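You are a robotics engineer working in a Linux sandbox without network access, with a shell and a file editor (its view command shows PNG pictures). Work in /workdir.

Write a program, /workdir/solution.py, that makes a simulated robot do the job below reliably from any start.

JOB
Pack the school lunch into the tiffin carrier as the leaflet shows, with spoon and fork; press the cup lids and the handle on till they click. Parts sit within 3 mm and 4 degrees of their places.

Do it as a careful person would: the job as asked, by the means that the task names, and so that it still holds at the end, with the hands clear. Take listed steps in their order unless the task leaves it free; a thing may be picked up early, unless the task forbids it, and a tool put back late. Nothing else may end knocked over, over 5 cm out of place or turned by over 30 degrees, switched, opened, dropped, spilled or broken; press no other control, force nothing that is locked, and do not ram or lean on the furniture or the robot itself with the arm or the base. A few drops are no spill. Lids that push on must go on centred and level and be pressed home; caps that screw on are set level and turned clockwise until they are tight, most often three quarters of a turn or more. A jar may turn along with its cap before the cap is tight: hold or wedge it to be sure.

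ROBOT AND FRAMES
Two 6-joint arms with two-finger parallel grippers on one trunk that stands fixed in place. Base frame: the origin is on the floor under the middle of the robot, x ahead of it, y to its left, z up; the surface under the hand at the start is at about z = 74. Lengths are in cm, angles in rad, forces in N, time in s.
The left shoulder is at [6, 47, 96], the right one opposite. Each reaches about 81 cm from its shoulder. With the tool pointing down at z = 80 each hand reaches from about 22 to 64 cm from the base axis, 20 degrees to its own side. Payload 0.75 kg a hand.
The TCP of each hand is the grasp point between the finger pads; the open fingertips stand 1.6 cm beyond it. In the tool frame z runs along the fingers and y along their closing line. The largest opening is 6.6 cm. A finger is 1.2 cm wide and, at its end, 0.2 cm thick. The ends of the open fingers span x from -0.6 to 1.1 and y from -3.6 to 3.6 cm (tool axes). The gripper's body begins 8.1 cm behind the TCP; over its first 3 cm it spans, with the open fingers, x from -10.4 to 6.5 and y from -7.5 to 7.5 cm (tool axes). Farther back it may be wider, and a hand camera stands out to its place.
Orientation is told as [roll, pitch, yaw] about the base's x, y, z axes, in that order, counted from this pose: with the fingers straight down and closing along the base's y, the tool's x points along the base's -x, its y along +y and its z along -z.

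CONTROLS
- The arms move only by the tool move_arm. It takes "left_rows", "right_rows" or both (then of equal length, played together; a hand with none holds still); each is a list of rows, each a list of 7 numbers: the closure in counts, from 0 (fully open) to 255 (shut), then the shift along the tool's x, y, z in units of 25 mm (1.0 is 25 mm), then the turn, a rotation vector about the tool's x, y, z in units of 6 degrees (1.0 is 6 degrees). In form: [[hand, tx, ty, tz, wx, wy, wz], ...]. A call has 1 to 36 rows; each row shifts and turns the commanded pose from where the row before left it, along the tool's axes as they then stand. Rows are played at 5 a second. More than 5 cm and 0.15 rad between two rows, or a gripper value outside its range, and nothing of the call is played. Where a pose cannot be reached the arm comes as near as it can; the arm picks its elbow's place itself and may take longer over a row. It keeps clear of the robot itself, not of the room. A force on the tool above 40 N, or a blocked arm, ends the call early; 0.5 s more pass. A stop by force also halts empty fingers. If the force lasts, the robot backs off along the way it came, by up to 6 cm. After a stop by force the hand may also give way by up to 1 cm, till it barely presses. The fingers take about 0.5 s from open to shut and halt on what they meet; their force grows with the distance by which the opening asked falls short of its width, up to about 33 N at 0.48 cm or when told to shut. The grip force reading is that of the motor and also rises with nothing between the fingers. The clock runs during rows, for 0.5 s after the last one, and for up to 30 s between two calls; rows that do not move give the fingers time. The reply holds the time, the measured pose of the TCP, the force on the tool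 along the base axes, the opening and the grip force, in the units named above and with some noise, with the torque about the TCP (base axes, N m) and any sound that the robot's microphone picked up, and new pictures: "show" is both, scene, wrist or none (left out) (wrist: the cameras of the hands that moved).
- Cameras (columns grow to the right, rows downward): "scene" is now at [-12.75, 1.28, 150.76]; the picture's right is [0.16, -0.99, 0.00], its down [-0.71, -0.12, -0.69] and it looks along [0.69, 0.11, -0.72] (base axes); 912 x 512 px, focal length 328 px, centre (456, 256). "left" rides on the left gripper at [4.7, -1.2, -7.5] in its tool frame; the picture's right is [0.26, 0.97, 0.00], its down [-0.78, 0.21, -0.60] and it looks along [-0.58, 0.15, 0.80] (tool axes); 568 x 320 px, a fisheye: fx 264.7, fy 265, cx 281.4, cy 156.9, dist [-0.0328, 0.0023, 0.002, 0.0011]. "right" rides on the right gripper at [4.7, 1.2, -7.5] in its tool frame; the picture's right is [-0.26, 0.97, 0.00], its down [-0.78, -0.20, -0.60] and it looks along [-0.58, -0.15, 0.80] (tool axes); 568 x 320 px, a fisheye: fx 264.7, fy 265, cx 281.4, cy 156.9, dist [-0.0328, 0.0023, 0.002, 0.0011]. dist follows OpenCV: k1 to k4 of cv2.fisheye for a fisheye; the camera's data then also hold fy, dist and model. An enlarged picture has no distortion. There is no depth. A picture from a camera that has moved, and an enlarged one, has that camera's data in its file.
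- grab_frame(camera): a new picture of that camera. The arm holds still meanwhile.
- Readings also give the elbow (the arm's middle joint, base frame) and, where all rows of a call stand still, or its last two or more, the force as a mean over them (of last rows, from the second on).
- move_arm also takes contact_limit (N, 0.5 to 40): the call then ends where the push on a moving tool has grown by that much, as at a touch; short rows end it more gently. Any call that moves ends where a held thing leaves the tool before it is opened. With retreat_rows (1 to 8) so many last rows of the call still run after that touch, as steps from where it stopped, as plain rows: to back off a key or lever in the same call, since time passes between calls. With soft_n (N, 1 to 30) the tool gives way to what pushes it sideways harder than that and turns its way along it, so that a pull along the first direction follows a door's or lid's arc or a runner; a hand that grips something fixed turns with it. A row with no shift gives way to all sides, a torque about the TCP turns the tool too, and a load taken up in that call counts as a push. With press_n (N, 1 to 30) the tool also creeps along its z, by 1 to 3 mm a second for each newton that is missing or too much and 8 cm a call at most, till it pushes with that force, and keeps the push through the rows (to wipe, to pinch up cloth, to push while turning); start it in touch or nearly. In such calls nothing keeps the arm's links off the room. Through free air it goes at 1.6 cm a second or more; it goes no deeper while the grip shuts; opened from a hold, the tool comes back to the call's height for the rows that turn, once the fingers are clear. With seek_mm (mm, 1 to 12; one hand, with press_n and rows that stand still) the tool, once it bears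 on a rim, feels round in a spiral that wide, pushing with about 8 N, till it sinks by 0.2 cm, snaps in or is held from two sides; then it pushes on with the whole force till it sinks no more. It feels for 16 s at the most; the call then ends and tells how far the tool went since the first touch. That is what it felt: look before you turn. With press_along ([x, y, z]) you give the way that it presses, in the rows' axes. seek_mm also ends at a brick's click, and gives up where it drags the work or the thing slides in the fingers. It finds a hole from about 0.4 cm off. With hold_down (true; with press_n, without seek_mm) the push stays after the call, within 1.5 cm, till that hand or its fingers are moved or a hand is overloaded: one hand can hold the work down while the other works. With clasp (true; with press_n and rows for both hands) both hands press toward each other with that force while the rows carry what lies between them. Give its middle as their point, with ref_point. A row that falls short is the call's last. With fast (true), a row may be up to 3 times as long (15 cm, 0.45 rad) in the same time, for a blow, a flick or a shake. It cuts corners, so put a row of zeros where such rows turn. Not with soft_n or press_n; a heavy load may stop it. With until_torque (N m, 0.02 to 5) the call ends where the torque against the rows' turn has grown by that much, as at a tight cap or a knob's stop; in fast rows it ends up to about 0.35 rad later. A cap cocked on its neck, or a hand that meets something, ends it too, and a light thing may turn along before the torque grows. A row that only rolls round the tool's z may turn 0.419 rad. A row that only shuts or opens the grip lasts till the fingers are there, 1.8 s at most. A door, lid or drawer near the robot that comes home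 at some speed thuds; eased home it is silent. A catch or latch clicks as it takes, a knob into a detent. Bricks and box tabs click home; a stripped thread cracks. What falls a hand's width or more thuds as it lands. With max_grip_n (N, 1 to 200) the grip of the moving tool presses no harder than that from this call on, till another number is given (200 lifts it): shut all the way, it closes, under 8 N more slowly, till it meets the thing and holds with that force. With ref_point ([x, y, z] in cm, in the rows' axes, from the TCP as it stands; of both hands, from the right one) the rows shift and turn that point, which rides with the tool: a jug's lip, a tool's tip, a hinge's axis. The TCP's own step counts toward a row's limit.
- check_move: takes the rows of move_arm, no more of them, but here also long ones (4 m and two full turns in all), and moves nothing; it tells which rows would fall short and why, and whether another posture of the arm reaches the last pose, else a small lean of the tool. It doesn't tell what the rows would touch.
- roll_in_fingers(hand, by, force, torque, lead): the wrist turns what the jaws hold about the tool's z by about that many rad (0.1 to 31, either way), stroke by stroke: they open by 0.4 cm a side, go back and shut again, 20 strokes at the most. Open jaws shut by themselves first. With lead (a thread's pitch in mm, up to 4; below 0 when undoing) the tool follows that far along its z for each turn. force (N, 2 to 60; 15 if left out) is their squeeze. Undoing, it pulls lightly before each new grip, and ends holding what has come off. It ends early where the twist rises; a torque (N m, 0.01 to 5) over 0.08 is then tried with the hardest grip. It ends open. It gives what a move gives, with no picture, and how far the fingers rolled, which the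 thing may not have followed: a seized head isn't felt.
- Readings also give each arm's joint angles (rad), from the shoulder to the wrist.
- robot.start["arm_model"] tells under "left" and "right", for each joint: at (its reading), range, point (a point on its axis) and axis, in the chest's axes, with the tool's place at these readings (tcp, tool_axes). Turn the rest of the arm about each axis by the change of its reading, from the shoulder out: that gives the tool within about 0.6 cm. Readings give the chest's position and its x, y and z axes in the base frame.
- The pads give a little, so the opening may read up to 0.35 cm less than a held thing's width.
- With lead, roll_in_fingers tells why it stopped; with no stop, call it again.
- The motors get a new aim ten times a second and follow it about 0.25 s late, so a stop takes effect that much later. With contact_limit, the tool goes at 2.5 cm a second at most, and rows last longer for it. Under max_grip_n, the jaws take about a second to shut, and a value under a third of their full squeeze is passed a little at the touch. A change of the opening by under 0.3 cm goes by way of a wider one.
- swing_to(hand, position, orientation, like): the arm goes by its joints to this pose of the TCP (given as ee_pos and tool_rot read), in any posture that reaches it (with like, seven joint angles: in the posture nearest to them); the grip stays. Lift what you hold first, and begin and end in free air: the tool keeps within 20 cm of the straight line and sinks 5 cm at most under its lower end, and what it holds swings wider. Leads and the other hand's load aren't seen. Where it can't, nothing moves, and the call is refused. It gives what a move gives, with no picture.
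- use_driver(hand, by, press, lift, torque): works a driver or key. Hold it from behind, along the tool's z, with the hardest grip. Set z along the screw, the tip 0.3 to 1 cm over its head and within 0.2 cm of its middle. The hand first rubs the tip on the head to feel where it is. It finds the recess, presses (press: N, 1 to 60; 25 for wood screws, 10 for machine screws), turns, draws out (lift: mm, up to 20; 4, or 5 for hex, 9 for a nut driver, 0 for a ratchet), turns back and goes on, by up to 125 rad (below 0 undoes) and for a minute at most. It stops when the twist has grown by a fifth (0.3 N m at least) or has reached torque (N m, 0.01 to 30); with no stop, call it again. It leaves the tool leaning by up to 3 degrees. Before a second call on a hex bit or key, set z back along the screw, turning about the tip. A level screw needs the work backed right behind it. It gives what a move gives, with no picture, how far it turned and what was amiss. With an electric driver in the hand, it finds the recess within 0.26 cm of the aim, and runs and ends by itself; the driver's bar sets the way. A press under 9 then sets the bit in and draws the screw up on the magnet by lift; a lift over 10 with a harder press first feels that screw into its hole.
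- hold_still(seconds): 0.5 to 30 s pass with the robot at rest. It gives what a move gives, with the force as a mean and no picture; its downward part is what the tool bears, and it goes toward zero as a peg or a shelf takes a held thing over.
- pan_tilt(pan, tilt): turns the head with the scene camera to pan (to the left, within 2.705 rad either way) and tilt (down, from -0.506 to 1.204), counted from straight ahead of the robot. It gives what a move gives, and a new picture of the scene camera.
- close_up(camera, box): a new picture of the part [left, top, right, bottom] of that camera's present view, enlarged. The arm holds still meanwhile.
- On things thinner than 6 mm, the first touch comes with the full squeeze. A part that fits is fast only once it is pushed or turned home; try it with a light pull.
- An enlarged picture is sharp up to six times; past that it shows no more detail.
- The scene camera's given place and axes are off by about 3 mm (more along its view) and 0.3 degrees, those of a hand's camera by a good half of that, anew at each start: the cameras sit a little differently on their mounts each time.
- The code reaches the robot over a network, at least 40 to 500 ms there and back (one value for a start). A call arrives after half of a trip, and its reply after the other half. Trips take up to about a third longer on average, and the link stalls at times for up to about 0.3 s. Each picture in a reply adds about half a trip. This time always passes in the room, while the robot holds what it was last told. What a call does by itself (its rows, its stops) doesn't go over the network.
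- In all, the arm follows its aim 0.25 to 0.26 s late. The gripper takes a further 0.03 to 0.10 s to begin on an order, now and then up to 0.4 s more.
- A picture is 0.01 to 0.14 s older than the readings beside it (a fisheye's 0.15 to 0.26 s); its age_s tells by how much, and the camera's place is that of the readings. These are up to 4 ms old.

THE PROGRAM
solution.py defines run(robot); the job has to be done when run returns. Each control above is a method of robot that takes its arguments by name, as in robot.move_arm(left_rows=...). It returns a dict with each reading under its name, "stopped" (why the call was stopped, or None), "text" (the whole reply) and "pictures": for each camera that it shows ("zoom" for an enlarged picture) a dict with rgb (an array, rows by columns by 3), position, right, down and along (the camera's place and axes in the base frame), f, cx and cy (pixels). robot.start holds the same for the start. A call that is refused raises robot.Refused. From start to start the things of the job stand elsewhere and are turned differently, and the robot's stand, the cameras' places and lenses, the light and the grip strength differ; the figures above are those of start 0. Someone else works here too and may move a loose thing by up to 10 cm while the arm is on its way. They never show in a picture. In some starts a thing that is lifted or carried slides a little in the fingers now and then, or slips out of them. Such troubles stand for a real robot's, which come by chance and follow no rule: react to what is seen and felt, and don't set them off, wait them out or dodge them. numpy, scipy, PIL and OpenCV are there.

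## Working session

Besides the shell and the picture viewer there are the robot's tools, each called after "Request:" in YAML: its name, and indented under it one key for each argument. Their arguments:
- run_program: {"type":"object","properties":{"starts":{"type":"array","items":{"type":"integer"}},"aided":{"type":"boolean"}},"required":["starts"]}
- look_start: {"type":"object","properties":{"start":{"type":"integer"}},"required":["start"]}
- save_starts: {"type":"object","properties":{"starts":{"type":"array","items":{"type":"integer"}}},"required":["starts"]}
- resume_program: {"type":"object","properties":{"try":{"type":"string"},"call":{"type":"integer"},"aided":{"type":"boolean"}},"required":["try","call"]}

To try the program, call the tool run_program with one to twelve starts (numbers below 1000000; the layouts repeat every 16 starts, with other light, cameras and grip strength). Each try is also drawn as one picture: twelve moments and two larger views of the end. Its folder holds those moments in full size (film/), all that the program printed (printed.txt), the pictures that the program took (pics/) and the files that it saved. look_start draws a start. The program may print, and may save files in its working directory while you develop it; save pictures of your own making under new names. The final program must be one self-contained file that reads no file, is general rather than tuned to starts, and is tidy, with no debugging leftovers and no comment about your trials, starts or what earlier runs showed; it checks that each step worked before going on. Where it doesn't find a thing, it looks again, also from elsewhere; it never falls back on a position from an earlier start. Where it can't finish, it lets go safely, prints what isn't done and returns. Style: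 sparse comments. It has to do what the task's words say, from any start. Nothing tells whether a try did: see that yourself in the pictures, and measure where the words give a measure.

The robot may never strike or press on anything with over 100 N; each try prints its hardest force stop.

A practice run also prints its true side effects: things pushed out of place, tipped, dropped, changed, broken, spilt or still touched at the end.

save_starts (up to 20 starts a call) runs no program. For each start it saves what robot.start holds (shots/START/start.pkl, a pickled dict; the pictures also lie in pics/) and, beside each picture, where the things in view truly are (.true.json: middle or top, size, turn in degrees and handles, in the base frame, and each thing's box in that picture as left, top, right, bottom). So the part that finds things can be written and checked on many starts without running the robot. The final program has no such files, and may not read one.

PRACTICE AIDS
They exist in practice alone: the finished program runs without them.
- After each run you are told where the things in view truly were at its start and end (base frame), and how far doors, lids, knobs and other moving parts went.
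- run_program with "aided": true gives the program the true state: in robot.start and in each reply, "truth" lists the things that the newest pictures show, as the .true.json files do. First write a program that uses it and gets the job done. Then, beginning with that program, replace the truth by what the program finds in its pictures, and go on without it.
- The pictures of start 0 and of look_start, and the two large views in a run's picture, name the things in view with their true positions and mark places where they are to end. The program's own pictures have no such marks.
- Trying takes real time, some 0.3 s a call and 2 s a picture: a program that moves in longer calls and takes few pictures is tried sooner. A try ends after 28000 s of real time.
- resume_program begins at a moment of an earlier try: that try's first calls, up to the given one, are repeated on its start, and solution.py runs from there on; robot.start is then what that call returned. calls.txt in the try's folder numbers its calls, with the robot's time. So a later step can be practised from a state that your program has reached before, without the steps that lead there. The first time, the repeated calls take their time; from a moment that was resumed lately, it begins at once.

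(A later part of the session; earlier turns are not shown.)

```bash
cd /workdir; cat src/h_job.py
```

```text
# ---------------------------------------------------------------- handling

PARKED = {"left": (30, 46, 112), "right": (30, -35, 105)}
# Poses from which a hand's camera sees the table: place, yaw, and lean about the base's y and x.
LOOKOUTS = {"left": [(27, 45, 100, -0.5, -0.6, -0.1), (54, 32, 99, 1.8, 0.6, -0.4), (54, 29, 102, 1.7, -0.6, -0.3),
                     (47, 19, 100, 1.2, 0.6, 0.3), (44, 26, 99, -1.6, -0.4, -0.4), (45, 43, 100, -2.0, 0.6, -0.5),
                     (44, 15, 100, -2.0, 0.5, 0.4), (27, 9, 100, -0.3, -0.5, 0.4)],
            "right": [(32, -9, 99, 0.1, -0.5, 0.2), (48, -14, 103, -0.3, 0.6, 0.5), (36, -14, 100, 1.4, 0.0, 0.5),
                      (30, 2, 102, 2.3, -0.6, 0.1), (31, -13, 100, 1.8, 0.6, -0.4), (28, -20, 100, 2.5, -0.4, -0.3)]}
# Offsets at which a part that lands on a rim feels for its opening.
FEELERS = (0, 0), (0, 0), (0.15, 0), (-0.15, 0), (0, 0.18), (0, -0.18), (0.17, 0.17), (-0.17, -0.17), (0.17, -0.17), (-0.17, 0.17)
GRIP_SPREAD = np.array([0.15, 0.1, 0.15, 0.012, 0.02, 0.012])
PUSHES = 8, 14, 20, 26, 32
# The farthest from the left shoulder that the frame can be packed.
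HANDY = 58.5


class Hands:
    """Taking things and putting them down."""

    def __init__(self, robot):
        self.link = Link(robot)
        self.arms = self.left, self.right = Arm(self.link, "left"), Arm(self.link, "right")
        self.world = World(self.link, self.arms)

    def travel(self, arm, T, gap=None):
        """Takes the hand through free air to a pose; empty fingers go to the gap where they have room for that."""
        goal, space = arm.joints(T), Space(self.world, arm)
        if goal is None:
            raise Trouble(f"the {arm.side} arm can't reach where it should go")
        if gap is not None and min(space.room(goal, width) for width in np.linspace(arm.gap, gap, 4)[:3]) < 0:
            self.park(arm)
            arm.open(gap)
            gap = None
        route = next(filter(None, (space.route(goal, arm.gap, margin) for margin in (1.4, 0.6, 0.2))), None)
        if not route:
            raise Trouble(f"there is no free way for the {arm.side} arm")
        arm.way_out = []
        arm.follow(route[0], np.clip(1.5 * route[1], 0.8, 3.5))
        arm.nudge = np.eye(4)
        if gap is not None:
            arm.open(gap)

    def park(self, arm):
        T = flat(*PARKED[arm.side]) @ DOWN
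        if np.linalg.norm(arm.pose()[:3, 3] - T[:3, 3]) > 6:
            self.travel(arm, T)

    def lookouts(self, arm):
        """Takes the hand to each of its lookouts that is free."""
        if arm is self.left and self.world.open_tin() and self.overlook(arm, self.world.open_tin()):
            yield
        for x, y, z, yaw, pitch, roll in LOOKOUTS[arm.side]:
            T = flat(x, y, z, yaw) @ turn(1, pitch) @ turn(0, roll) @ DOWN
            if arm.joints(T) is not None and Space(self.world, arm).room(arm.joints(T), arm.gap) > 2:
                self.travel(arm, T)
                yield

    def pointing(self, arm, thing, back, gap, leans):
        """The handiest pose in which the fingers point down at a thing from this far back; None if there is none."""
        space, top = Space(self.world, arm, [thing]), level(thing.pose) @ shift(z=thing.shape.height)
        tools = [top @ turn(2, np.radians(yaw)) @ turn(1, lean) @ DOWN @ shift(-0.27, 0, -TIP - back) for yaw in AROUND for lean in leans]
        marks = [space.ease([(T, gap), (T @ shift(z=-2), gap)]) - 4 * T[2, 2] + 0.1 * T[:3, 0] @ arm.pose()[:3, 0] for T in tools]
        return tools[np.argmax(marks)] if max(marks) > NO else None

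    def overlook(self, arm, thing):
        """Takes the open hand to where its camera has a clear view of a thing, if it can."""
        T = self.pointing(arm, thing, 5.5, FULL_GAP, (0, 0.25, -0.25, 0.5, -0.5))
        if T is not None:
            self.travel(arm, T, FULL_GAP)
        return T is not None

    def take(self, arm, thing, hold, lift=CRUISE):
        world = self.world
        world.snags.append(thing.pose @ hold.tool)
        self.travel(arm, hold.approach(thing.pose)[0], hold.wide)
        if world.refresh(arm, [world.hand(arm), world.scene()]) or thing.lost:
            raise Trouble("something has been moved")
        aloft, near, _ = hold.approach(thing.pose)
        arm.way_out, arm.hold = [aloft], hold
        if np.linalg.norm(untwist(inv(arm.pose()) @ near)[:3]) > 0.5:
            arm.move(near)
        views, group = world.close_views(arm, thing), world.standing(thing)
        world.fit(arm, views, [group], 0.2)
        if group.count >= SEEN and not still_there(views, group, world.things):
            group.undo()
            thing.lost = True
            raise Trouble(f"the {thing.kind} is not where it was")
        _, near, on = hold.approach(thing.pose)
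        arm.way_out.append(near)
        arm.settle(near, close=0.15, height=0.4, lean=0.03, yaw=0.03)
        arm.move(on, 1.0, False)
        if arm.miss(on)[2] < -0.6:
            raise Trouble(f"the fingers met something at the {thing.kind}")
        arm.settle(on, close=0.12, height=0.12, lean=0.025, yaw=0.025, tries=3)
        arm.shut(hold.grip.force)
        if abs(arm.gap - hold.width) > 0.55:
            raise Trouble(f"the {thing.kind} is not between the fingers")
        arm.load, arm.grip, thing.packed = thing, inv(arm.pose()) @ thing.pose, False
        arm.grip[1, 3] = inv(hold.tool)[1, 3]
        arm.way_out = [shift(z=lift) @ on]
        arm.move(arm.way_out[0])
        self.sight(arm)
        world.snags.pop()

    def sight(self, arm, about=(), reach=0.5):
        """Measures how the load sits in the fingers, and where the things about it are."""
        world, load = self.world, arm.load
        world.loads()
        views = world.close_views(arm, load)
        doubtful = []
        for doubt, reach in ((1, reach), (4, 0.7), (8, 1.4)):
            held = Loose([load], GRIP_SPREAD * (doubt if load in doubtful else 1), arm.pose())
            groups = [world.standing(thing, 0.12 * (doubt if thing in doubtful else 1)) for thing in about]
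            if load.kind in CUTLERY:
                held = Loose([load], np.r_[[held.spread[0]] * 3, [held.spread[4]] * 2, 0.002], load.pose @ shift(z=arm.hold.grip.z))
            world.fit(arm, views, [held, *groups], reach)
            doubtful = [group.things[0] for group in (held, *groups)
                        if group.support < 0.5 and group.count >= SEEN or np.abs(group.errors / group.spread).max() > 2.5]
            if not doubtful:
                return
        for group in groups:
            if group.support < 0.35 and group.count >= SEEN:
                group.undo()
                group.things[0].lost = True
                raise Trouble(f"the {group.things[0].kind} is not where it was")
        if held.support < 0.25:
            raise Slipped(f"the {load.kind} is not in the fingers")

    def bring(self, arm, pose, point=(0, 0, 0), **limits):
        """Takes the load straight to a pose, with care for where its `point` is."""
        T = arm.carrying(pose)
        if np.abs(arm.miss(T)[:3]).max() > 0.3:
            arm.move(T, 1.0)
        arm.settle(T, apply(arm.grip, point), **limits)

    def way_in(self, arm, place):
        arm.hold = arm.hold.as_found(arm.grip)
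        return next(filter(None, (place.best(Space(self.world, arm, give=give), arm.hold)[1] for give in (0, 0.15))), None)

    def keep_clear(self, arm, pose):
        """Makes sure that the hand still has room with its load at this pose, if that has slid."""
        planned, arm.hold = arm.hold, arm.hold.as_found(arm.grip)
        if arm.hold is not planned and Space(self.world, arm, give=0.2).room(arm.joints(arm.carrying(pose)), arm.gap) < 0:
            raise Trouble(f"the {arm.load.kind} has slid in the fingers")

    def footing(self, place):
        """The things by which a place is found."""
        things = place.frame, place.frame and self.world.open_tin(), place.base and place.base.thing
        return [thing for thing in dict.fromkeys(things) if thing and thing is not place.thing]

    def put(self, arm, place, way):
        world, thing, entry = self.world, arm.load, place.entry
        about = self.footing(place)
        if not place.near:
            self.travel(arm, arm.carrying(place.way(*way)[0]))
            if not about and world.refresh(arm, [world.hand(arm), world.scene()]):
                raise Trouble("something has been moved")
            self.sight(arm, about)
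            self.keep_clear(arm, place.way(*way)[-1])
            for pose in place.way(*way)[:-1]:
                self.bring(arm, pose, close=0.12, height=0.25)
        arm.way_out = [arm.carrying(place.way(*way)[-2])]
        for aside in FEELERS:
            if self.lower(arm, place, way, about, aside):
                break
        else:
            raise Trouble(f"the {thing.kind} does not go into its place")
        if entry.clicks:
            arm.shut(200)
            self.push(arm, thing, arm.grip[:3, 3])
        world.loads()
        thing.packed, arm.load = bool(about), None
        thing.pose = level(place.way(*way)[-1]) @ shift(z=-way[2])
        arm.way_out = [arm.pose(arm.goal) @ shift(z=-arm.hold.back)]
        arm.open(arm.gap + arm.hold.grip.loose + 0.2)
        arm.move(arm.way_out.pop(), 1.0)

    def lower(self, arm, place, way, about, aside):
        """Lowers the load into its place; lifts it again and tells so if it lands on a rim."""
        entry = place.entry

        def pose(z):
            return shift(*place.pose[:3, :3] @ (*aside, z)) @ place.way(*way[:2], 0)[-1]

        def descend(z, speed):
            T = arm.carrying(pose(z))
            arm.move(T, speed, False)
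            return z - arm.miss(T, arm.grip[:3, 3])[2]

        hover = max(entry.guide + 0.35, way[2] + 0.7)
        if about:
            self.bring(arm, pose(hover), close=0.15, height=0.25)
            self.sight(arm, about, 0.25)
            self.keep_clear(arm, pose(way[2]))
        if entry.guide:
            self.bring(arm, pose(hover), close=0.07, yaw=0.012 if entry.guide > 1 else 0.025)
        if entry.guide > 1:
            reached = descend(entry.guide - 0.9, 0.4)
            self.sight(arm, about, 0.4)
            _, height, lean, _ = place.error(arm.load)
            if max(reached, height) > entry.guide - 0.45 or lean > 0.06:
                arm.move(shift(z=1.4) @ arm.pose(arm.goal))
                return False
        if about and not entry.guide:
            self.bring(arm, pose(way[2] + 0.05), close=0.08, height=0.12, yaw=0.025, tries=3)
        elif descend(way[2] - 0.25 * (not way[2]), 0.5) > max(0.35, entry.guide - 0.35) and entry.guide:
            arm.move(arm.carrying(pose(hover)))
            return False
        return True

    def push(self, arm, thing, point):
        """Pushes down, harder and harder, till the thing clicks home."""
        for arm.push, arm.push_point in itertools.product(PUSHES, [point]):
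            if self.link.clicked:
                break
            arm.send([arm.command(arm.goal)])
        arm.push = 0
        arm.send([arm.command(arm.goal)])
        thing.clicked = self.link.clicked

    def press(self, arm, thing):
        """Presses a thing home with the fingertips."""
        T = self.pointing(arm, thing, 0, 0, (0, -0.2, 0.2))
        if T is None:
            raise Trouble(f"the {thing.kind} can't be reached to press it")
        self.travel(arm, shift(z=3) @ T, 0)
        arm.way_out = [shift(z=3) @ T]
        arm.move(shift(z=0.5) @ T)
        arm.settle(shift(z=0.5) @ T, (0.27, 0, TIP))
        self.link.clicked = False
        arm.move(shift(z=-0.3) @ T, 0.4, False)
        self.push(arm, thing, (0.27, 0, TIP))
        arm.move(arm.way_out.pop())

    def free_spots(self, thing):
        """Free spots on the table, the handiest first."""
        others = [other for other in self.world.things if other is not thing]
        dots = np.vstack([self.world.clutter] + [other.dots() for other in others])
        spots = np.stack(np.meshgrid(np.arange(30, 62.0), np.arange(-8, 58.0)), -1).reshape(-1, 2)
        room = np.min([cKDTree(dots[:, :2]).query(spots)[0], spots[:, 0] - 26, self.world.wall - spots[:, 1]], axis=0)
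        room -= min(thing.shape.radius, 7.4)
        for tray in self.world.all("tray"):
            room[tray.shape.hull.distance(apply(inv(tray.pose), np.c_[spots, np.full(len(spots), TABLE + 0.4)])) < 0] = 0
        reach = np.linalg.norm(spots - self.left.shoulder[:2], axis=1)
        room[reach > (HANDY - 2 if thing.kind == "frame" else 70)] = 0
        marks = np.minimum(room, 4) - 0.25 * np.maximum(reach - 48, 0) - 0.05 * np.linalg.norm(spots - thing.pose[:2, 3], axis=1)
        chosen = []
        for i in np.argsort(-marks):
            if room[i] > 1 and all(np.linalg.norm(spots[i] - spot) > 4 for spot in chosen):
                chosen.append(spots[i])
        return chosen[:14]

    def set_down(self, arm):
        for spot in self.free_spots(arm.load):
            for yaw in np.arange(0, np.pi, np.pi / 4):
                place = Place(arm.load.kind, flat(*spot, yaw=yaw))
                way = self.way_in(arm, place)
                if way:
                    return self.put(arm, place, way)
        raise GiveUp(f"there is no room to set the {arm.load.kind} down")

    def relay(self, thing, place=None):
        """Sets a thing down where the left hand can take it to its place; one with no place isn't turned."""
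        best, marks = (NO,), {}
        spaces = {arm: Space(self.world, arm, [thing]) for arm in self.arms}
        takers = [arm for arm in self.arms if choose_hold(spaces[arm], thing)[1]]
        yaws = np.arange(0, 2 * np.pi / thing.shape.turns, np.pi / 4) if thing.shape.turns else [0]
        for tried, spot in enumerate(self.free_spots(thing) if takers else []):
            for yaw in yaws if place else [yaw_of(thing.pose)]:
                stop = Place(thing.kind, flat(*spot, yaw=yaw))
                stop.yaws = stop.yaws if place else [0]
                onward = choose_hold(spaces[self.left], thing, place, stop.pose, marks=marks)[0] if place else -0.2 * tried
                for arm in takers if onward > best[0] else []:
                    mark, hold = choose_hold(spaces[arm], thing, stop)
                    best = max(best, (mark + onward, arm, hold, stop), key=first)
            if tried >= 2 and best[0] > NO:
                break
        if best[0] == NO:
            raise GiveUp(f"the {thing.kind} is out of reach")
        _, arm, hold, stop = best
        if arm is self.right:
            self.park(self.left)
        self.take(arm, thing, hold)
        way = self.way_in(arm, stop)
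        if not way:
            raise Trouble(f"the {thing.kind} sits badly in the fingers")
        self.put(arm, stop, way)
        self.park(self.right)

    def back_off(self, arm, slipped):
        """Gets the hand out of a tight spot, and gives up a load that is gone."""
        arm.push = 0
        if arm.load and (slipped or arm.gap < arm.hold.width - 0.7):
            self.world.loads()
            arm.load.lost, arm.load = True, None
        if arm.way_out and not arm.load and arm.hold:
            arm.open(max(arm.gap, arm.hold.width + arm.hold.grip.loose))
        while arm.way_out:
            arm.move(arm.way_out.pop(), 1.0, False)
        arm.anchor()


# ---------------------------------------------------------------- the job

STACKED, CAPPED = Entry(1.2, ((0, 5), (0, -5)), 0.6), Entry(3.2, (), 0.9, follows=1, clicks=True)
DROPPED = Entry(5.5, drops=(0, 0.2, 0.4, 0.7, 1.0, 1.4, 1.8))
SLOTTED = {out: Entry(5.8, ((1.8 * out, 0), (0.7 * out, 3), (0.7 * out, -3)), 5.0, (0, 0.6, 1.2, 2.0)) for out in (-1, 1)}
# What goes on what and where in the frame, in the leaflet's order; the frame's x runs through its posts.
LEAFLET = [("noodle tin", None, (0, 0, 0.4), STACKED),
           *(("egg", "noodle tin", (0, y, 3.2), Entry(3.3, drops=(0, 0.3))) for y in (2.5, -2.5)),
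           ("plain tin", "noodle tin", (0, 0, 5.4), STACKED),
           *((cup, "plain tin", (x, 0, 6.2), Entry(5.5)) for cup, x in (("sauce cup", 2.73), ("stew cup", -2.73))),
           *(("cup lid", cup, (x, 0, 6.2 + CAP_SEAT), CAPPED) for cup, x in (("sauce cup", 2.73), ("stew cup", -2.73))),
           ("divided tin", "plain tin", (0, 0, 10.4), STACKED),
           *(("fritter", "divided tin", (x, y, 11.2), DROPPED) for y in (2.18, -2.18) for x in (2.18, -2.18)),
           ("lid", "divided tin", (0, 0, 15.4), STACKED),
           ("handle", None, (0, 0, 18.2), Entry(2.8, (), 1.5, clicks=True)),
           *((piece, None, (out * POCKET, 0, 8.5), SLOTTED[out]) for piece, out in (("spoon", -1), ("fork", 1)))]
TRIES = 8


class Job(Hands):
    def __init__(self, robot):
        super().__init__(robot)
        self.places = []
        for kind, base, offset, entry in LEAFLET:
            base = next((place for place in self.places if place.kind == base), None)
            self.places.append(Place(kind, shift(*offset), None, base, entry))

    def begin(self):
        """Finds the things, and measures the errors of the arms and cameras on them."""
        world = self.world
        for arm in self.arms[::-1]:
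            arm.swing(arm.joints(flat(*PARKED[arm.side]) @ DOWN))
        world.turn_head()
        views = [world.scene()]
        world.survey(views)
        for focus in itertools.product((36, 58), (-5, 22, 48), [TABLE]):
            if any(map(world.lacking, COUNTS)):
                world.survey([world.scene(np.array(focus), 4)])
        world.map_room()
        for arm in self.arms[::-1]:
            own = [world.hand(arm, calibrated=False) for _ in self.lookouts(arm)]
            calibrate_roughly(arm, own, world.things)
            views += own
            self.park(self.right)
        adjust(views, [world.standing(thing, 1.0) for thing in world.things], cameras=[world.head, *self.arms], reach=0.8)
        for view in views[1:]:
            world.survey([view])
        missing = [kind for kind in COUNTS if world.lacking(kind) and kind != "tray"]
        if missing:
            raise GiveUp(f"I can't find: {', '.join(missing)}")
        world.sort_cutlery(views)
        world.map_room()
        frame = world.frame()
        frame.pose = flat(*frame.pose[:3, 3], wrap(yaw_of(frame.pose) + np.pi / 4, np.pi) - np.pi / 4)
        for place in self.places:
            place.frame = frame

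    def search(self):
        """Looks for the lost things: from the head, then from the hands."""
        world = self.world

        def look(views):
            return all([world.find_again(thing, views) for thing in world.things if thing.lost])
        if not any(thing.lost for thing in world.things) or look([world.scene()]):
            return
        for arm in self.arms:
            self.park(arm)
        if look([world.scene()]) or look([world.scene(apply(world.frame().pose, UP * 8), 4)]):
            return
        for arm in self.arms:
            if any(look([world.hand(arm)]) for _ in self.lookouts(arm)):
                return self.park(self.right)
            self.park(arm)
        needed = [thing.kind for thing in world.things if thing.lost and thing.kind not in ("tray", "stand")]
        if needed:
            raise GiveUp(f"I can't find: {', '.join(needed)}")
        for thing in world.things:
            thing.lost = False

    def shut_in(self):
        """A thing beside the frame that the growing stack would put out of reach, and its place."""
        world = self.world
        for i, place in enumerate(self.places):
            stack = [Thing(lower.kind, lower.pose).dots() for lower in self.places[:i] if lower.entry is STACKED]
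            for thing in world.all(place.kind):
                if stack and apart(thing.pose, world.frame().pose) < 20:
                    spaces = [Space(world, arm, [thing], stack) for arm in self.arms]
                    if not any(choose_hold(space, thing)[1] for space in spaces):
                        return thing, place

    def fill(self, place):
        world, arm, goal = self.world, self.left, place
        if arm.load and arm.load is not place.thing:
            self.set_down(arm)
        if not arm.load and not world.riders(place.frame) and apart(place.frame.pose, shift(*arm.shoulder)) > HANDY:
            return self.relay(place.frame)
        if not arm.load:
            used, marks = [other.thing for other in self.places if other is not place], {}
            things = [place.thing] if place.thing else [thing for thing in world.all(place.kind) if thing not in used]
            goal = place.thing and place.close_by(place.thing) or place
            lift = CRUISE if goal is place else goal.entry.rise
            choices = [(*choose_hold(Space(world, arm, [thing]), thing, goal, None, lift, marks), thing) for thing in things]
            _, hold, thing = max(choices, key=first)
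            if not hold and goal is not place:
                print(f"The {place.kind} may be a little off, and the fingers can't get at it.")
                place.filled = thing.packed = True
                return
            if not hold:
                return self.relay(thing, place)
            self.take(arm, thing, hold, lift)
            place.thing = thing
        way = self.way_in(arm, goal) or goal is not place and (goal.yaws[0], (), 0.3)
        if not way:
            return self.set_down(arm)
        self.link.clicked = False
        self.put(arm, goal, way)
        place.filled, place.checked = True, False
        if place.entry.clicks:
            self.fasten(arm, place)
        self.inspect(arm, place)

    def fasten(self, arm, place):
        """Sees to it that a part has clicked home; a cup and its lid are one thing from then on."""
        thing, place.filled = place.thing, False
        if not thing.clicked:
            self.measure(arm, [place])
            if thing.lost or place.error(thing)[0] > 0.4:
                raise Trouble(f"the {place.kind} is not on its seat")
            self.press(arm, thing)
        if not thing.clicked:
            raise Trouble(f"the {place.kind} has not clicked")
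        place.filled = True
        if place.base:
            cup = place.base.thing
            cup.kind, cup.shape = "closed cup", SHAPES["closed cup"]
            self.world.things.remove(thing)

    def measure(self, arm, places):
        """Fits the parts in these places anew; gives the places whose parts are off or don't show clearly."""
        world, things = self.world, [place.thing for place in places]
        for place, thing in zip(places, things):
            thing.pose = flat(*thing.pose[:2, 3], place.pose[2, 3], yaw_of(thing.pose))
        groups = [seated(place.thing, place.entry) for place in places]
        views = world.close_views(arm, things[0])
        world.fit(arm, views, [world.standing(thing, 0.12) for thing in self.footing(places[0])] + groups, 0.5)
        doubtful = []
        for place, thing, group in zip(places, things, groups):
            clear = group.count >= SEEN and group.support > 0.5
            if not clear:
                group.undo()
            coloured = thing.kind in PATCHES and patch_share(views, thing.kind, thing.pose, set(world.things) - {thing}) > 0.45
            thing.lost = group.count >= SEEN and group.support < 0.38 and not coloured
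            if thing.lost or not place.holds(thing) or not clear and place is places[0]:
                doubtful.append(place)
        return doubtful

    def inspect(self, arm, place):
        """Measures the part just placed and its neighbours in the open tin; what is off is to be placed again."""
        place = place.base if place.kind == "cup lid" else place
        places = [place] + [other for other in self.places if other.filled and other is not place
                            and not other.entry.guide and other.base is place.base and not place.entry.guide]
        if self.measure(arm, places) and self.overlook(arm, place.thing if place.entry.guide else place.base.thing):
            self.measure(arm, places)
        for other in places:
            thing = other.thing
            other.filled = not thing.lost and (other.holds(thing) or thing.clicked)
            thing.packed = other.filled
            if other.filled:
                thing.pose = flat(*thing.pose[:2, 3], other.pose[2, 3], yaw_of(thing.pose))
                other.checked = True

    def attempt(self, step, *arguments):
        try:
            self.search()
            step(*arguments)
        except Trouble as trouble:
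            print(f"Trying again: {trouble}.")
            self.recover(trouble)

    def recover(self, trouble):
        for _ in range(3):
            try:
                for arm in self.arms:
                    self.back_off(arm, isinstance(trouble, Slipped))
                if self.right.load:
                    self.set_down(self.right)
                return self.park(self.right)
            except Trouble as more:
                trouble = more

    def prepare(self):
        for _ in range(3):
            shut_in = self.shut_in()
            if not shut_in:
                break
            self.attempt(self.relay, *shut_in)

    def next_place(self):
        return next((place for place in self.places if not place.filled), None)

    def pack(self, place):
        place.tries += 1
        if place.tries > TRIES:
            raise GiveUp(f"the {place.kind} does not get to its place")
        self.attempt(self.fill, place)

    def finish(self):
        for arm in self.arms:
            try:
                if arm.load:
                    self.set_down(arm)
                self.park(arm)
            except (Trouble, GiveUp) as why:
                print(f"The {arm.side} hand is not clear: {why}.")


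def run(robot):
    job = Job(robot)
    try:
        job.begin()
        job.prepare()
        while job.next_place():
            job.pack(job.next_place())
    except (Trouble, GiveUp) as why:
        print(f"Stopping: {why}.")
    job.finish()
    left = [place.kind for place in job.places if not place.filled]
    print(f"Not packed: {', '.join(left)}." if left else "The lunch is packed.")
```

```bash
cd /workdir; cat src/g_plan.py src/f_world.py
```

```text
# ---------------------------------------------------------------- planning

NO = -np.inf
CRUISE = 6.5
AROUND = tuple(range(0, 360, 10))
LEVERS = np.array([55, 55, 42, 14, 21, 12])
RANDOM = np.random.default_rng(0)


class Grip(NamedTuple):
    """How a kind of thing is pinched: where, how deep, from which sides, and with what force and play of the fingers."""
    z: float
    depth: float
    widths: tuple
    leans: tuple
    force: float = 200
    loose: float = 0.8
    angles: tuple = AROUND
    out: float = 0.0
    cost: float = 0.0


RIM = [Grip(4.6, 1.0, (0.3, 0.3), (0, 15, 30, 45), out=out) for out in (5.78, -5.78)]
CUP = [Grip(2.65, 0.55, (4.4, 4.4), (0, 8, 13, 17, 21, 25, 40), 12, 0.35)]
STEEP = 0, 15, 30, 45, 55, 65, 75
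GRIPS = {"noodle tin": RIM, "plain tin": RIM, "divided tin": RIM, "stew cup": CUP, "sauce cup": CUP,
         "egg": [Grip(1.75, 0.45, (5.1, 4.1), (0, 6, 10, 14, 18, 25, 35, 41, 45, 50), 7, 0.4, (0, 90, 180, 270)),
                 Grip(1.6, 0.45, (5.1, 4.1), (0, 25, 45, 55, 62), 7, 0.4, tuple(range(0, 360, 15)), cost=0.9)],
         "cup lid": [Grip(0.95, 0.4, (5.0, 5.0), (0, 8, 14, 20, 30, 40), 12, 0.4)],
         "closed cup": [Grip(3.4, 0.4, (5.0, 5.0), (0, 8, 14, 20, 30), 12, 0.4)],
         "fritter": [Grip(2.0, 0.2, (3.3, 3.3), (0, 8, 15, 22), 6, 0.35),
                     Grip(2.25, 0.2, (3.15, 3.15), (0, 8, 15, 22), 6, 0.35, cost=1.0),
                     Grip(1.45, 0.25, (3.45, 3.45), (15, 30, 40, 50), 7, 0.35, cost=0.6)],
         "frame": [Grip(16.5, 1.0, (0.3, 1.8), (0, 15, 30, 45, 60), angles=(90, 270), out=out) for out in (POST, -POST)],
         "lid": [Grip(2.2, 0.45, (2.6, 2.6), (0, 15, 30, 40, 50))],
         "handle": [Grip(4.0, 0.8, (1.6, 1.6), (0, 15, 30, 40), angles=(0, 180))],
         "spoon": [Grip(10.9, 0.7, (0.5, 2.8), STEEP, angles=(0, 180), cost=0.5),
                   Grip(11.6, 0.8, (0.5, 2.8), STEEP, loose=0.6, angles=(90, 270))],
         "fork": [Grip(10.9, 0.7, (0.25, 2.2), STEEP, angles=(0, 180), cost=0.5),
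                  Grip(11.9, 0.7, (0.25, 2.2), STEEP, loose=0.6, angles=(90, 270))]}


class Hold:
    """One way to pinch a thing: the tool's pose in the thing's frame, and the gap of the fingers on it and before it."""
    back = 3.2

    def __init__(self, grip, lean, angle, play):
        lean, angle = np.radians([lean, angle])
        self.grip = grip
        self.tool = turn(2, angle) @ shift(0, grip.out, grip.z) @ turn(1, lean) @ DOWN @ shift(-0.3, 0, grip.depth - TIP)
        self.width = np.hypot(grip.widths[0] * np.sin(angle), grip.widths[1] * np.cos(angle))
        self.wide = min(FULL_GAP, self.width + play)

    def as_found(self, grip):
        """The hold itself, or a copy that is put right if the thing sits otherwise in the fingers."""
        change = untwist(grip @ self.tool)
        if np.linalg.norm(change[:3]) < 0.3 and np.linalg.norm(change[3:]) < 0.05:
            return self
        hold = copy.copy(self)
        hold.tool = inv(grip)
        return hold

    def approach(self, pose):
        """The tool's poses on the way to a thing: aloft, just before it, and on it."""
        near = pose @ self.tool @ shift(z=-self.back)
        return [shift(z=max(0, TABLE + CRUISE + TIP - near[2, 3])) @ near, near, pose @ self.tool]


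class Space:
    """What an arm has to keep clear of."""

    def __init__(self, world, arm, ignore=(), more=(), give=0.0):
        self.arm, self.give, self.wall, self.snags = arm, give, world.wall, world.snags
        world.loads()
        dots = [thing.dots() for thing in world.things if thing is not arm.load and thing not in ignore]
        for other in world.arms:
            if other is not arm:
                dots += [apply(pose, LIMB_DOTS if solid in (UPPER_ARM, FOREARM) else solid.corners) for solid, pose in other.body()]
        self.dots = np.vstack([world.clutter, *dots, *more]).astype(np.float32)
        self.tall = self.dots[self.dots[:, 2] > TABLE + 8]

    def room(self, q, gap):
        """How far the arm keeps from everything, less an allowance that grows behind the fingertips."""
        arm, solid = self.arm, self.arm.solid(gap)
        _, wrist, T = (arm.base(arm.errors) @ frame for frame in arm.chain(q + arm.errors[:6]))
        corners = apply(T, solid.corners)
        rooms = [3.0, (np.minimum(corners[:, 2] - TABLE, self.wall - corners[:, 1]) - 0.02 * (TIP - solid.corners[:, 2])).min(),
                 np.maximum(corners[:, 0] - 19, corners[:, 2] - 100).min()]
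        local = apply(inv(T), self.dots)
        local = local[(np.abs(local - [-2.4, 0, -10]) < [12, 11, 14.6]).all(1)]
        if len(local):
            rooms.append((solid.distance(local) - 0.02 * np.maximum(TIP - local[:, 2], 0)).min())
        if len(self.tall) and wrist[2, 3] < 114:
            rooms.append(FOREARM.distance(apply(inv(wrist), self.tall)).min())
        return min(rooms) + self.give

    def room_for(self, shape, pose):
        """How far a thing at this pose keeps from everything."""
        local = apply(inv(pose), self.dots)
        local = local[(np.abs(local - UP * shape.height / 2) < [shape.radius + 3, shape.radius + 3, shape.height / 2 + 3]).all(1)]
        return min(shape.hull.distance(local).min(initial=3.0), self.wall - apply(pose, shape.corners)[:, 1].max())

    def ease(self, stops):
        """A mark for a string of tool poses and gaps: 0 at best, NO if one is out of reach or touches."""
        joints = [self.arm.joints(T, 0.3 - self.give) for T, _ in stops]
        if any(q is None for q in joints) or np.abs(np.diff(joints, axis=0)).max() > 1.0:
            return NO
        room = 1.0
        for q, (_, gap) in zip(joints, stops):
            room = min(room, self.room(q, gap))
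            if room < 0.03:
                return NO
        strain = max(0.6 * max(0, 0.6 + self.arm.crook - q[2]) + max(0, 0.55 - q[4]) + 0.05 * abs(q[3]) + 0.02 * abs(q[5])
                     for q in joints)
        snags = sum(np.linalg.norm(untwist(inv(snag) @ stops[0][0]) / np.repeat([2.5, 0.45], 3)) < 1 for snag in self.snags)
        return 0.136 - 0.15 / (room + 0.1) - strain - 0.5 * snags

    def upright(self, q):
        """Joint angles with the same wrist, at which a load that may spill stands upright."""
        arm = self.arm
        if not arm.load or arm.load.kind in ("spoon", "fork", "handle", "fritter"):
            return q
        wrist = arm.pose(q) @ shift(z=-arm.hand)
        up = (wrist @ arm.grip)[:3, 2]
        excess = max(0, np.arccos(np.clip(up[2], -1, 1)) - max(0.12, lean_of(arm.load.pose)))
        wrist[:3, :3] = cv2.Rodrigues(unit(np.cross(up, UP)) * excess)[0] @ wrist[:3, :3]
        return arm.joints(wrist @ shift(z=arm.hand), 0.2)

    def route(self, goal, gap, margin):
        """A free path of joint angles to the goal, and the room at each of its points; None if none is found."""
        arm, start = self.arm, self.arm.read_joints()

        def measure(q):
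            T = arm.pose(q)
            room, low = self.room(q, gap), apply(T, (0, 0, TIP))[2]
            if arm.load:
                room, low = min(room, self.room_for(arm.load.shape, T @ arm.grip)), apply(T @ arm.grip, arm.load.shape.corners)[:, 2].min()
            return T[:3, 3], room, low

        ends = [measure(start), measure(goal)]

        def walk(a, b):
            """As much of the direct way as is free."""
            way = []
            for share in np.linspace(0, 1, int(np.abs((b - a) * LEVERS).max() / 1.3) + 2)[1:]:
                q = b if share == 1 else self.upright(a + (b - a) * share)
                if q is None or np.abs(q - (way[-1][0] if way else a)).max() > 0.3:
                    return way, False
                place, room, low = measure(q)
                near = [(far, *end[1:]) for end in ends for far in [np.linalg.norm(place - end[0])] if far < 12]
                if (room < min([margin] + [tight - 0.25 * abs(tight) - 0.03 + 0.05 * margin * far for far, tight, _ in near])
                        or low < min([TABLE + CRUISE] + [end[2] for end in near]) - 0.6):
                    return way, False
                way.append((q, room))
            return way, True

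        trees = [[[start]], [[goal]]]
        corners = [start, goal] if walk(start, goal)[1] else None
        for tries in range(400):
            if corners:
                break
            scatter = min(1, 0.3 + tries / 60) * np.array([0.25, 0.35, 0.35, 0.5, 0.35, 0.6])
            aim = self.upright(start + (goal - start) * RANDOM.random() + scatter * (RANDOM.normal(size=6) - [0, 0.6, 0, 0, 0, 0]))
            branches = []
            for tree in trees if tries % 2 else trees[::-1]:
                if aim is None or arm.joints(arm.pose(aim)) is None:
                    break
                branch = min(tree, key=lambda branch: np.linalg.norm((branch[-1] - aim) * LEVERS))
                way, whole = walk(branch[-1], aim)
                if not way:
                    break
                aim = way[-1][0] if whole else way[len(way) * 2 // 3][0]
                tree.append(branch + [aim])
                branches.append(tree[-1])
            else:
                if whole:
                    out, back = branches if tries % 2 else branches[::-1]
                    corners = out + back[-2::-1]
        if not corners:
            return None
        path, at = [], 0
        while at < len(corners) - 1:
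            for to in range(len(corners) - 1, at, -1):
                way, whole = walk(corners[at], corners[to])
                if whole:
                    break
            path += way + [(corners[to], 1.0)] * (not whole)
            at = to
        return [q for q, _ in path], np.array([room for _, room in path])


class Entry(NamedTuple):
    """How a part gets to its place: from how high and from which sides, how deep it is guided, how far it may fall,
    and by what share it follows the part beneath where that is off the frame's axis."""
    rise: float
    sides: tuple = ()
    guide: float = 0.0
    drops: tuple = (0,)
    follows: float = 0.55
    clicks: bool = False


class Place:
    """Where a kind of thing is to stand: on the table, or in the frame and on the part in the place `base`."""

    def __init__(self, kind, offset, frame=None, base=None, entry=Entry(CRUISE)):
        self.kind, self.offset, self.frame, self.base, self.entry = kind, offset, frame, base, entry
        self.yaws = np.linspace(0, 2 * np.pi, SHAPES[kind].turns or len(AROUND), endpoint=False)
        self.thing = None
        self.filled = self.checked = self.near = False
        self.tries = 0

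    @property
    def pose(self):
        if not self.frame:
            return self.offset
        base, drift = self.base, np.eye(4)
        if base and base.filled:
            off = inv(self.frame.pose @ base.offset) @ base.thing.pose
            drift = flat(*self.entry.follows * np.array([*off[:2, 3], 0, base.thing.shape.askew(yaw_of(off))]))
        return self.frame.pose @ drift @ self.offset

    def close_by(self, thing):
        """The place as a thing enters it that is nearly there already; None for a thing that is farther off."""
        aside, height, lean, askew = self.error(thing)
        if aside > 0.8 or abs(height) > self.entry.guide + 0.6 or max(lean, abs(askew)) > 0.3:
            return None
        place = copy.copy(self)
        place.yaws, place.near = [yaw_of(inv(self.pose) @ thing.pose) - askew], True
        place.entry = self.entry._replace(rise=self.entry.guide + 0.7, sides=())
        return place

    def error(self, thing):
        """How far the thing's middle is aside and above its place, and how far it leans and is turned."""
        T, shape = inv(self.pose) @ thing.pose, thing.shape
        middle = apply(T, UP * shape.height / 2) - UP * shape.height / 2
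        return np.hypot(*middle[:2]), middle[2], lean_of(T), shape.askew(yaw_of(T))

    def holds(self, thing):
        """Whether the thing sits well enough; the more tries it has taken, the less is asked beyond what the job does."""
        aside, height, lean, askew = self.error(thing)
        if self.entry.guide:
            return height + lean * min(thing.shape.radius, 5.8) < 0.35 + 0.1 * self.entry.guide and abs(askew) < 0.045 + 0.1 * (self.entry.guide > 1)
        return aside < 0.18 + 0.02 * self.tries + 0.06 * self.checked and max(lean, abs(askew)) < 0.055 + 0.01 * self.checked

    def way(self, yaw, side, drop):
        """The thing's poses on the way in."""
        over = self.pose @ shift(z=self.entry.rise)
        poses = [over @ shift(*side)] * bool(side) + [over, self.pose @ shift(z=drop)]
        return [pose @ turn(2, yaw) for pose in poses]

    def sides(self, space):
        """The offsets from which the thing can come in, each high enough to pass over what stands there."""
        def free(side):
            poses = (self.pose @ shift(*np.multiply(side, share) + UP * self.entry.rise) for share in (1, 0.8, 0.6, 0.4))
            return all(space.room_for(SHAPES[self.kind], pose) > room for pose, room in zip(poses, (0.7, 0.5, 0.2, 0.1)))
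        raised = [[(*side, z) for z in (0.4, 3, 8)] for side in self.entry.sides]
        return [next(filter(free, heights), heights[1]) for heights in raised] or [()]

    def best(self, space, hold):
        """The best mark, and the yaw, side and drop that give it."""
        best, loose = (NO, None), hold.width + hold.grip.loose
        for drop, yaw, side in itertools.product(self.entry.drops, self.yaws, self.sides(space)):
            if -drop > best[0]:
                way = yaw, side, drop
                tools = [pose @ hold.tool for pose in self.way(*way)]
                stops = [(tools[-1], loose), (tools[-1] @ shift(z=-hold.back), loose),
                         ((tools[-1] + tools[-2]) / 2, hold.width), *((T, hold.width) for T in tools[-2::-1])]
                best = max(best, (space.ease(stops) - drop, way), key=first)
        return best


def choose_hold(space, thing, place=None, pose=None, lift=CRUISE, marks=None):
    """The best mark, and the hold that gives it, for taking a thing from `pose` to a place."""
    pose, marks = thing.pose if pose is None else pose, {} if marks is None else marks
    options = [(0.007 * lean + grip.cost + 0.5 * (play < 1), sign * lean, play, grip) for grip in GRIPS[thing.kind]
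               for lean in grip.leans for sign in ((1, -1) if lean else (1,)) for play in (1.8, 0.55)]
    best = NO, None
    for cost, lean, play, grip in sorted(options):
        if -cost <= best[0]:
            break
        picks = []
        for angle in grip.angles:
            hold = Hold(grip, lean, angle, play)
            stops = [(T, hold.wide) for T in hold.approach(pose)[::-1]] + [(shift(z=lift) @ pose @ hold.tool, hold.width)]
            picks.append((space.ease(stops), angle, hold))
        for mark, angle, hold in sorted(picks, key=first, reverse=True):
            if mark - cost <= best[0]:
                break
            key = place and (grip, lean, angle % (360 // len(place.yaws)))
            if key not in marks:
                marks[key] = place.best(space, hold)[0] if place else 0
            best = max(best, (mark - cost + marks[key], hold), key=first)
    return best


# ---------------------------------------------------------------- the table

MIDDLE = np.array([47.0, 21.0, TABLE + 3])
SLOT = 3.2
CUTLERY = "spoon", "fork"
TINS = "noodle tin", "plain tin", "divided tin"
SEEN = 25


class World:
    """What is known of the table, and the ways to look at it."""

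    def __init__(self, link, arms):
        self.link, self.arms = link, arms
        self.head = Camera([0.35, 0.35, 0.6, 0.006, 0.006, 0.006])
        self.things, self.clutter, self.wall = [], np.zeros((0, 3)), np.inf
        self.snags = []
        self.whole = None

    def all(self, *kinds):
        return [thing for thing in self.things if thing.kind in kinds]

    def frame(self):
        return self.all("frame")[0]

    def loads(self):
        for arm in self.arms:
            if arm.load:
                arm.load.pose = arm.pose() @ arm.grip
        return [arm.load for arm in self.arms if arm.load]

    def riders(self, thing):
        """What stands in the frame, or in the cutlery stand."""
        reach = {"frame": POCKET + 0.5, "stand": SLOT + 1}.get(thing.kind, 0)
        return [other for other in self.things if other is not thing and apart(other.pose, thing.pose) < reach
                and other.pose[2, 3] > TABLE + 0.25 and other not in self.loads()]

    def scene_view(self, picture):
        view = View(picture, self.head, camera_pose(picture))
        view.blockers = [(solid, inv(view.pose) @ pose) for arm in self.arms for solid, pose in arm.body()]
        return view

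    def turn_head(self, pan=0.3, tilt=0.8):
        self.whole = self.scene_view(self.link.call("pan_tilt", pan=pan, tilt=tilt)["pictures"]["scene"])
        self.wall = left_edge(self.whole)

    def map_room(self):
        self.whole.update()
        self.wall = left_edge(self.whole) + 0.2
        self.clutter = clutter(self.whole, self.things, self.wall)

    def scene(self, focus=MIDDLE, zoom=2.2):
        half = self.whole.size / 2 / zoom
        middle = np.clip(self.whole.project(focus), half, self.whole.size - half)
        corners = [int(v) for v in np.r_[middle - half, middle + half]]
        return self.scene_view(self.link.call("close_up", camera="scene", box=corners)["pictures"]["zoom"])

    def hand(self, arm, calibrated=True):
        picture = straightened(self.link.call("grab_frame", camera=arm.side)["pictures"][arm.side])
        q, fingers = arm.read_joints(), [(arm.solid(pieces=3), inv(arm.eye()))]
        if calibrated:
            return View(picture, Camera([0.1] * 3 + [0.003] * 3, arm.gain), arm.camera(q, arm.errors), fingers)
        return View(picture, arm, q, fingers)

    def close_views(self, arm, thing):
        return [self.hand(arm), self.scene(apply(thing.pose, UP * thing.shape.height / 2), 5)]

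    def fit(self, arm, views, groups, reach=0.3):
        """Fits things to a hand's picture (the first) and others, and learns from it where that hand is."""
        before = views[0].pose
        adjust(views, groups, self.things, [views[0].owner], reach)
        arm.nudge = views[0].pose @ inv(before) @ arm.nudge
        if arm.load:
            arm.grip = inv(arm.pose()) @ arm.load.pose

    def standing(self, thing, slide=0.3):
        """The thing, with all that it carries, as it may move in a fit."""
        if thing.kind == "frame":
            return Loose([thing], [slide, slide, 0, 0, 0, 0.15 * slide], riders=self.riders(thing))
        if thing.packed:
            return Loose([thing], [slide, slide, 0, 0, 0, 0.2 * slide * bool(thing.shape.turns)])
        for stand, y in itertools.product(self.all("stand"), (SLOT, -SLOT)):
            slot = stand.pose @ shift(0, y, 0.6)
            if thing.kind in CUTLERY and apart(slot, thing.pose) < 2 and lean_of(thing.pose) < 0.5:
                return slotted(thing, slot)
        return resting(thing, slide)

    def survey(self, views):
        """Looks for the things that are not known yet."""
        for kind in COUNTS:
            if self.lacking(kind):
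                self.things += (self.with_cutlery(views, find(views, kind, self.things, self.wall, 4, 0.25)) if kind == "stand"
                                else find(views, kind, self.things, self.wall, self.lacking(kind), 0.38))

    def lacking(self, kind):
        return COUNTS[kind] - len(self.all(kind))

    def with_cutlery(self, views, stands):
        """The likeliest stand with the spoon and the fork in their slots; nothing if no stand holds any."""
        others, best = [thing for thing in self.things if thing.kind not in (*CUTLERY, "stand")], (0.12, [])
        for stand, side in itertools.product(stands, (-1, 1)):
            pair = [Thing(kind, stand.pose @ shift(0, side * y, 0.6)) for kind, y in zip(CUTLERY, (SLOT, -SLOT))]
            groups = [slotted(piece, piece.pose) for piece in pair]
            adjust(views, groups, [stand, *others], reach=0.5)
            best = max(best, (stand.score * np.mean([group.support for group in groups]), [stand, *pair]), key=first)
        return best[1]

    def sort_cutlery(self, views):
        """Tells which slot of the stand holds the spoon and which the fork."""
        found = self.with_cutlery(views, self.all("stand"))
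        if found:
            self.things = [thing for thing in self.things if thing.kind not in CUTLERY] + found[1:]

    def refresh(self, arm, views):
        """Fits all things that stand about anew, and looks for those that are gone; tells whether any has moved."""
        carried = self.loads() + self.riders(self.frame())
        groups = [self.standing(thing) for thing in self.things if thing not in carried]
        self.fit(arm, views, groups)
        gone = []
        for group in groups:
            thing = group.things[0]
            if group.count >= SEEN and still_there(views, group, self.things):
                thing.lost = False
            else:
                group.undo()
                if group.count >= SEEN and thing.kind not in CUTLERY and not thing.lost:
                    thing.lost = True
                    gone.append((thing, thing.pose))
        return any([self.find_again(thing, views) and apart(thing.pose, was) > 0.5 for thing, was in gone])

    def open_tin(self):
        tins = [tin for tin in self.all(*TINS, "lid") if tin.packed]
        top = max(tins, key=lambda tin: tin.pose[2, 3], default=None)
        return top if top and top.kind != "lid" else None

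    def find_again(self, thing, views):
        """Looks for a lost thing on the table and in the open tin."""
        riders, home, tin = self.riders(thing), thing.pose, self.open_tin()
        known = [other for other in self.things if not other.lost and other is not thing and other not in riders]
        if thing.kind == "frame" and riders:
            scan(views, thing, 12, 0.4, np.arange(-0.8, 0.81, 0.05), riders)
            matches = [Thing("frame", thing.pose)]
        else:
            matches = [match for match in find(views, thing.kind, known, self.wall, 3, 0.45)
                       if apart(match.pose, home) < 20 or match.score > 0.7]
            if tin and thing.shape.radius < 3 and apart(home, tin.pose) < 16:
                spots = [spot for spot in itertools.product(np.arange(-3.75, 4, 1.5), repeat=2) if np.hypot(*spot) < 4.5]
                seeds = [tin.pose @ shift(*spot, tin.shape.floor + rise) for spot in spots for rise in (0, 1.5, 3.0)]
                seeds = [seed for seed in seeds if patch_share(views, thing.kind, seed, known) > 0.2]
                for match in find(views, thing.kind, known, self.wall, 4, 0.45, seeds):
                    match.score -= 0.15 * abs(match.pose[2, 3] - tin.pose[2, 3] - tin.shape.floor)
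                    matches += [match] * bool(match.score > 0.35 and apart(match.pose, tin.pose) < 6.2 - thing.shape.radius)
        if not matches:
            return False
        found = max(matches, key=lambda match: match.score).pose
        back = yaw_of(home) - yaw_of(found)
        found = found @ turn(2, back - thing.shape.askew(back))
        thing.pose, thing.lost = found, False
        for rider in riders:
            rider.pose = found @ inv(home) @ rider.pose
        return True
```

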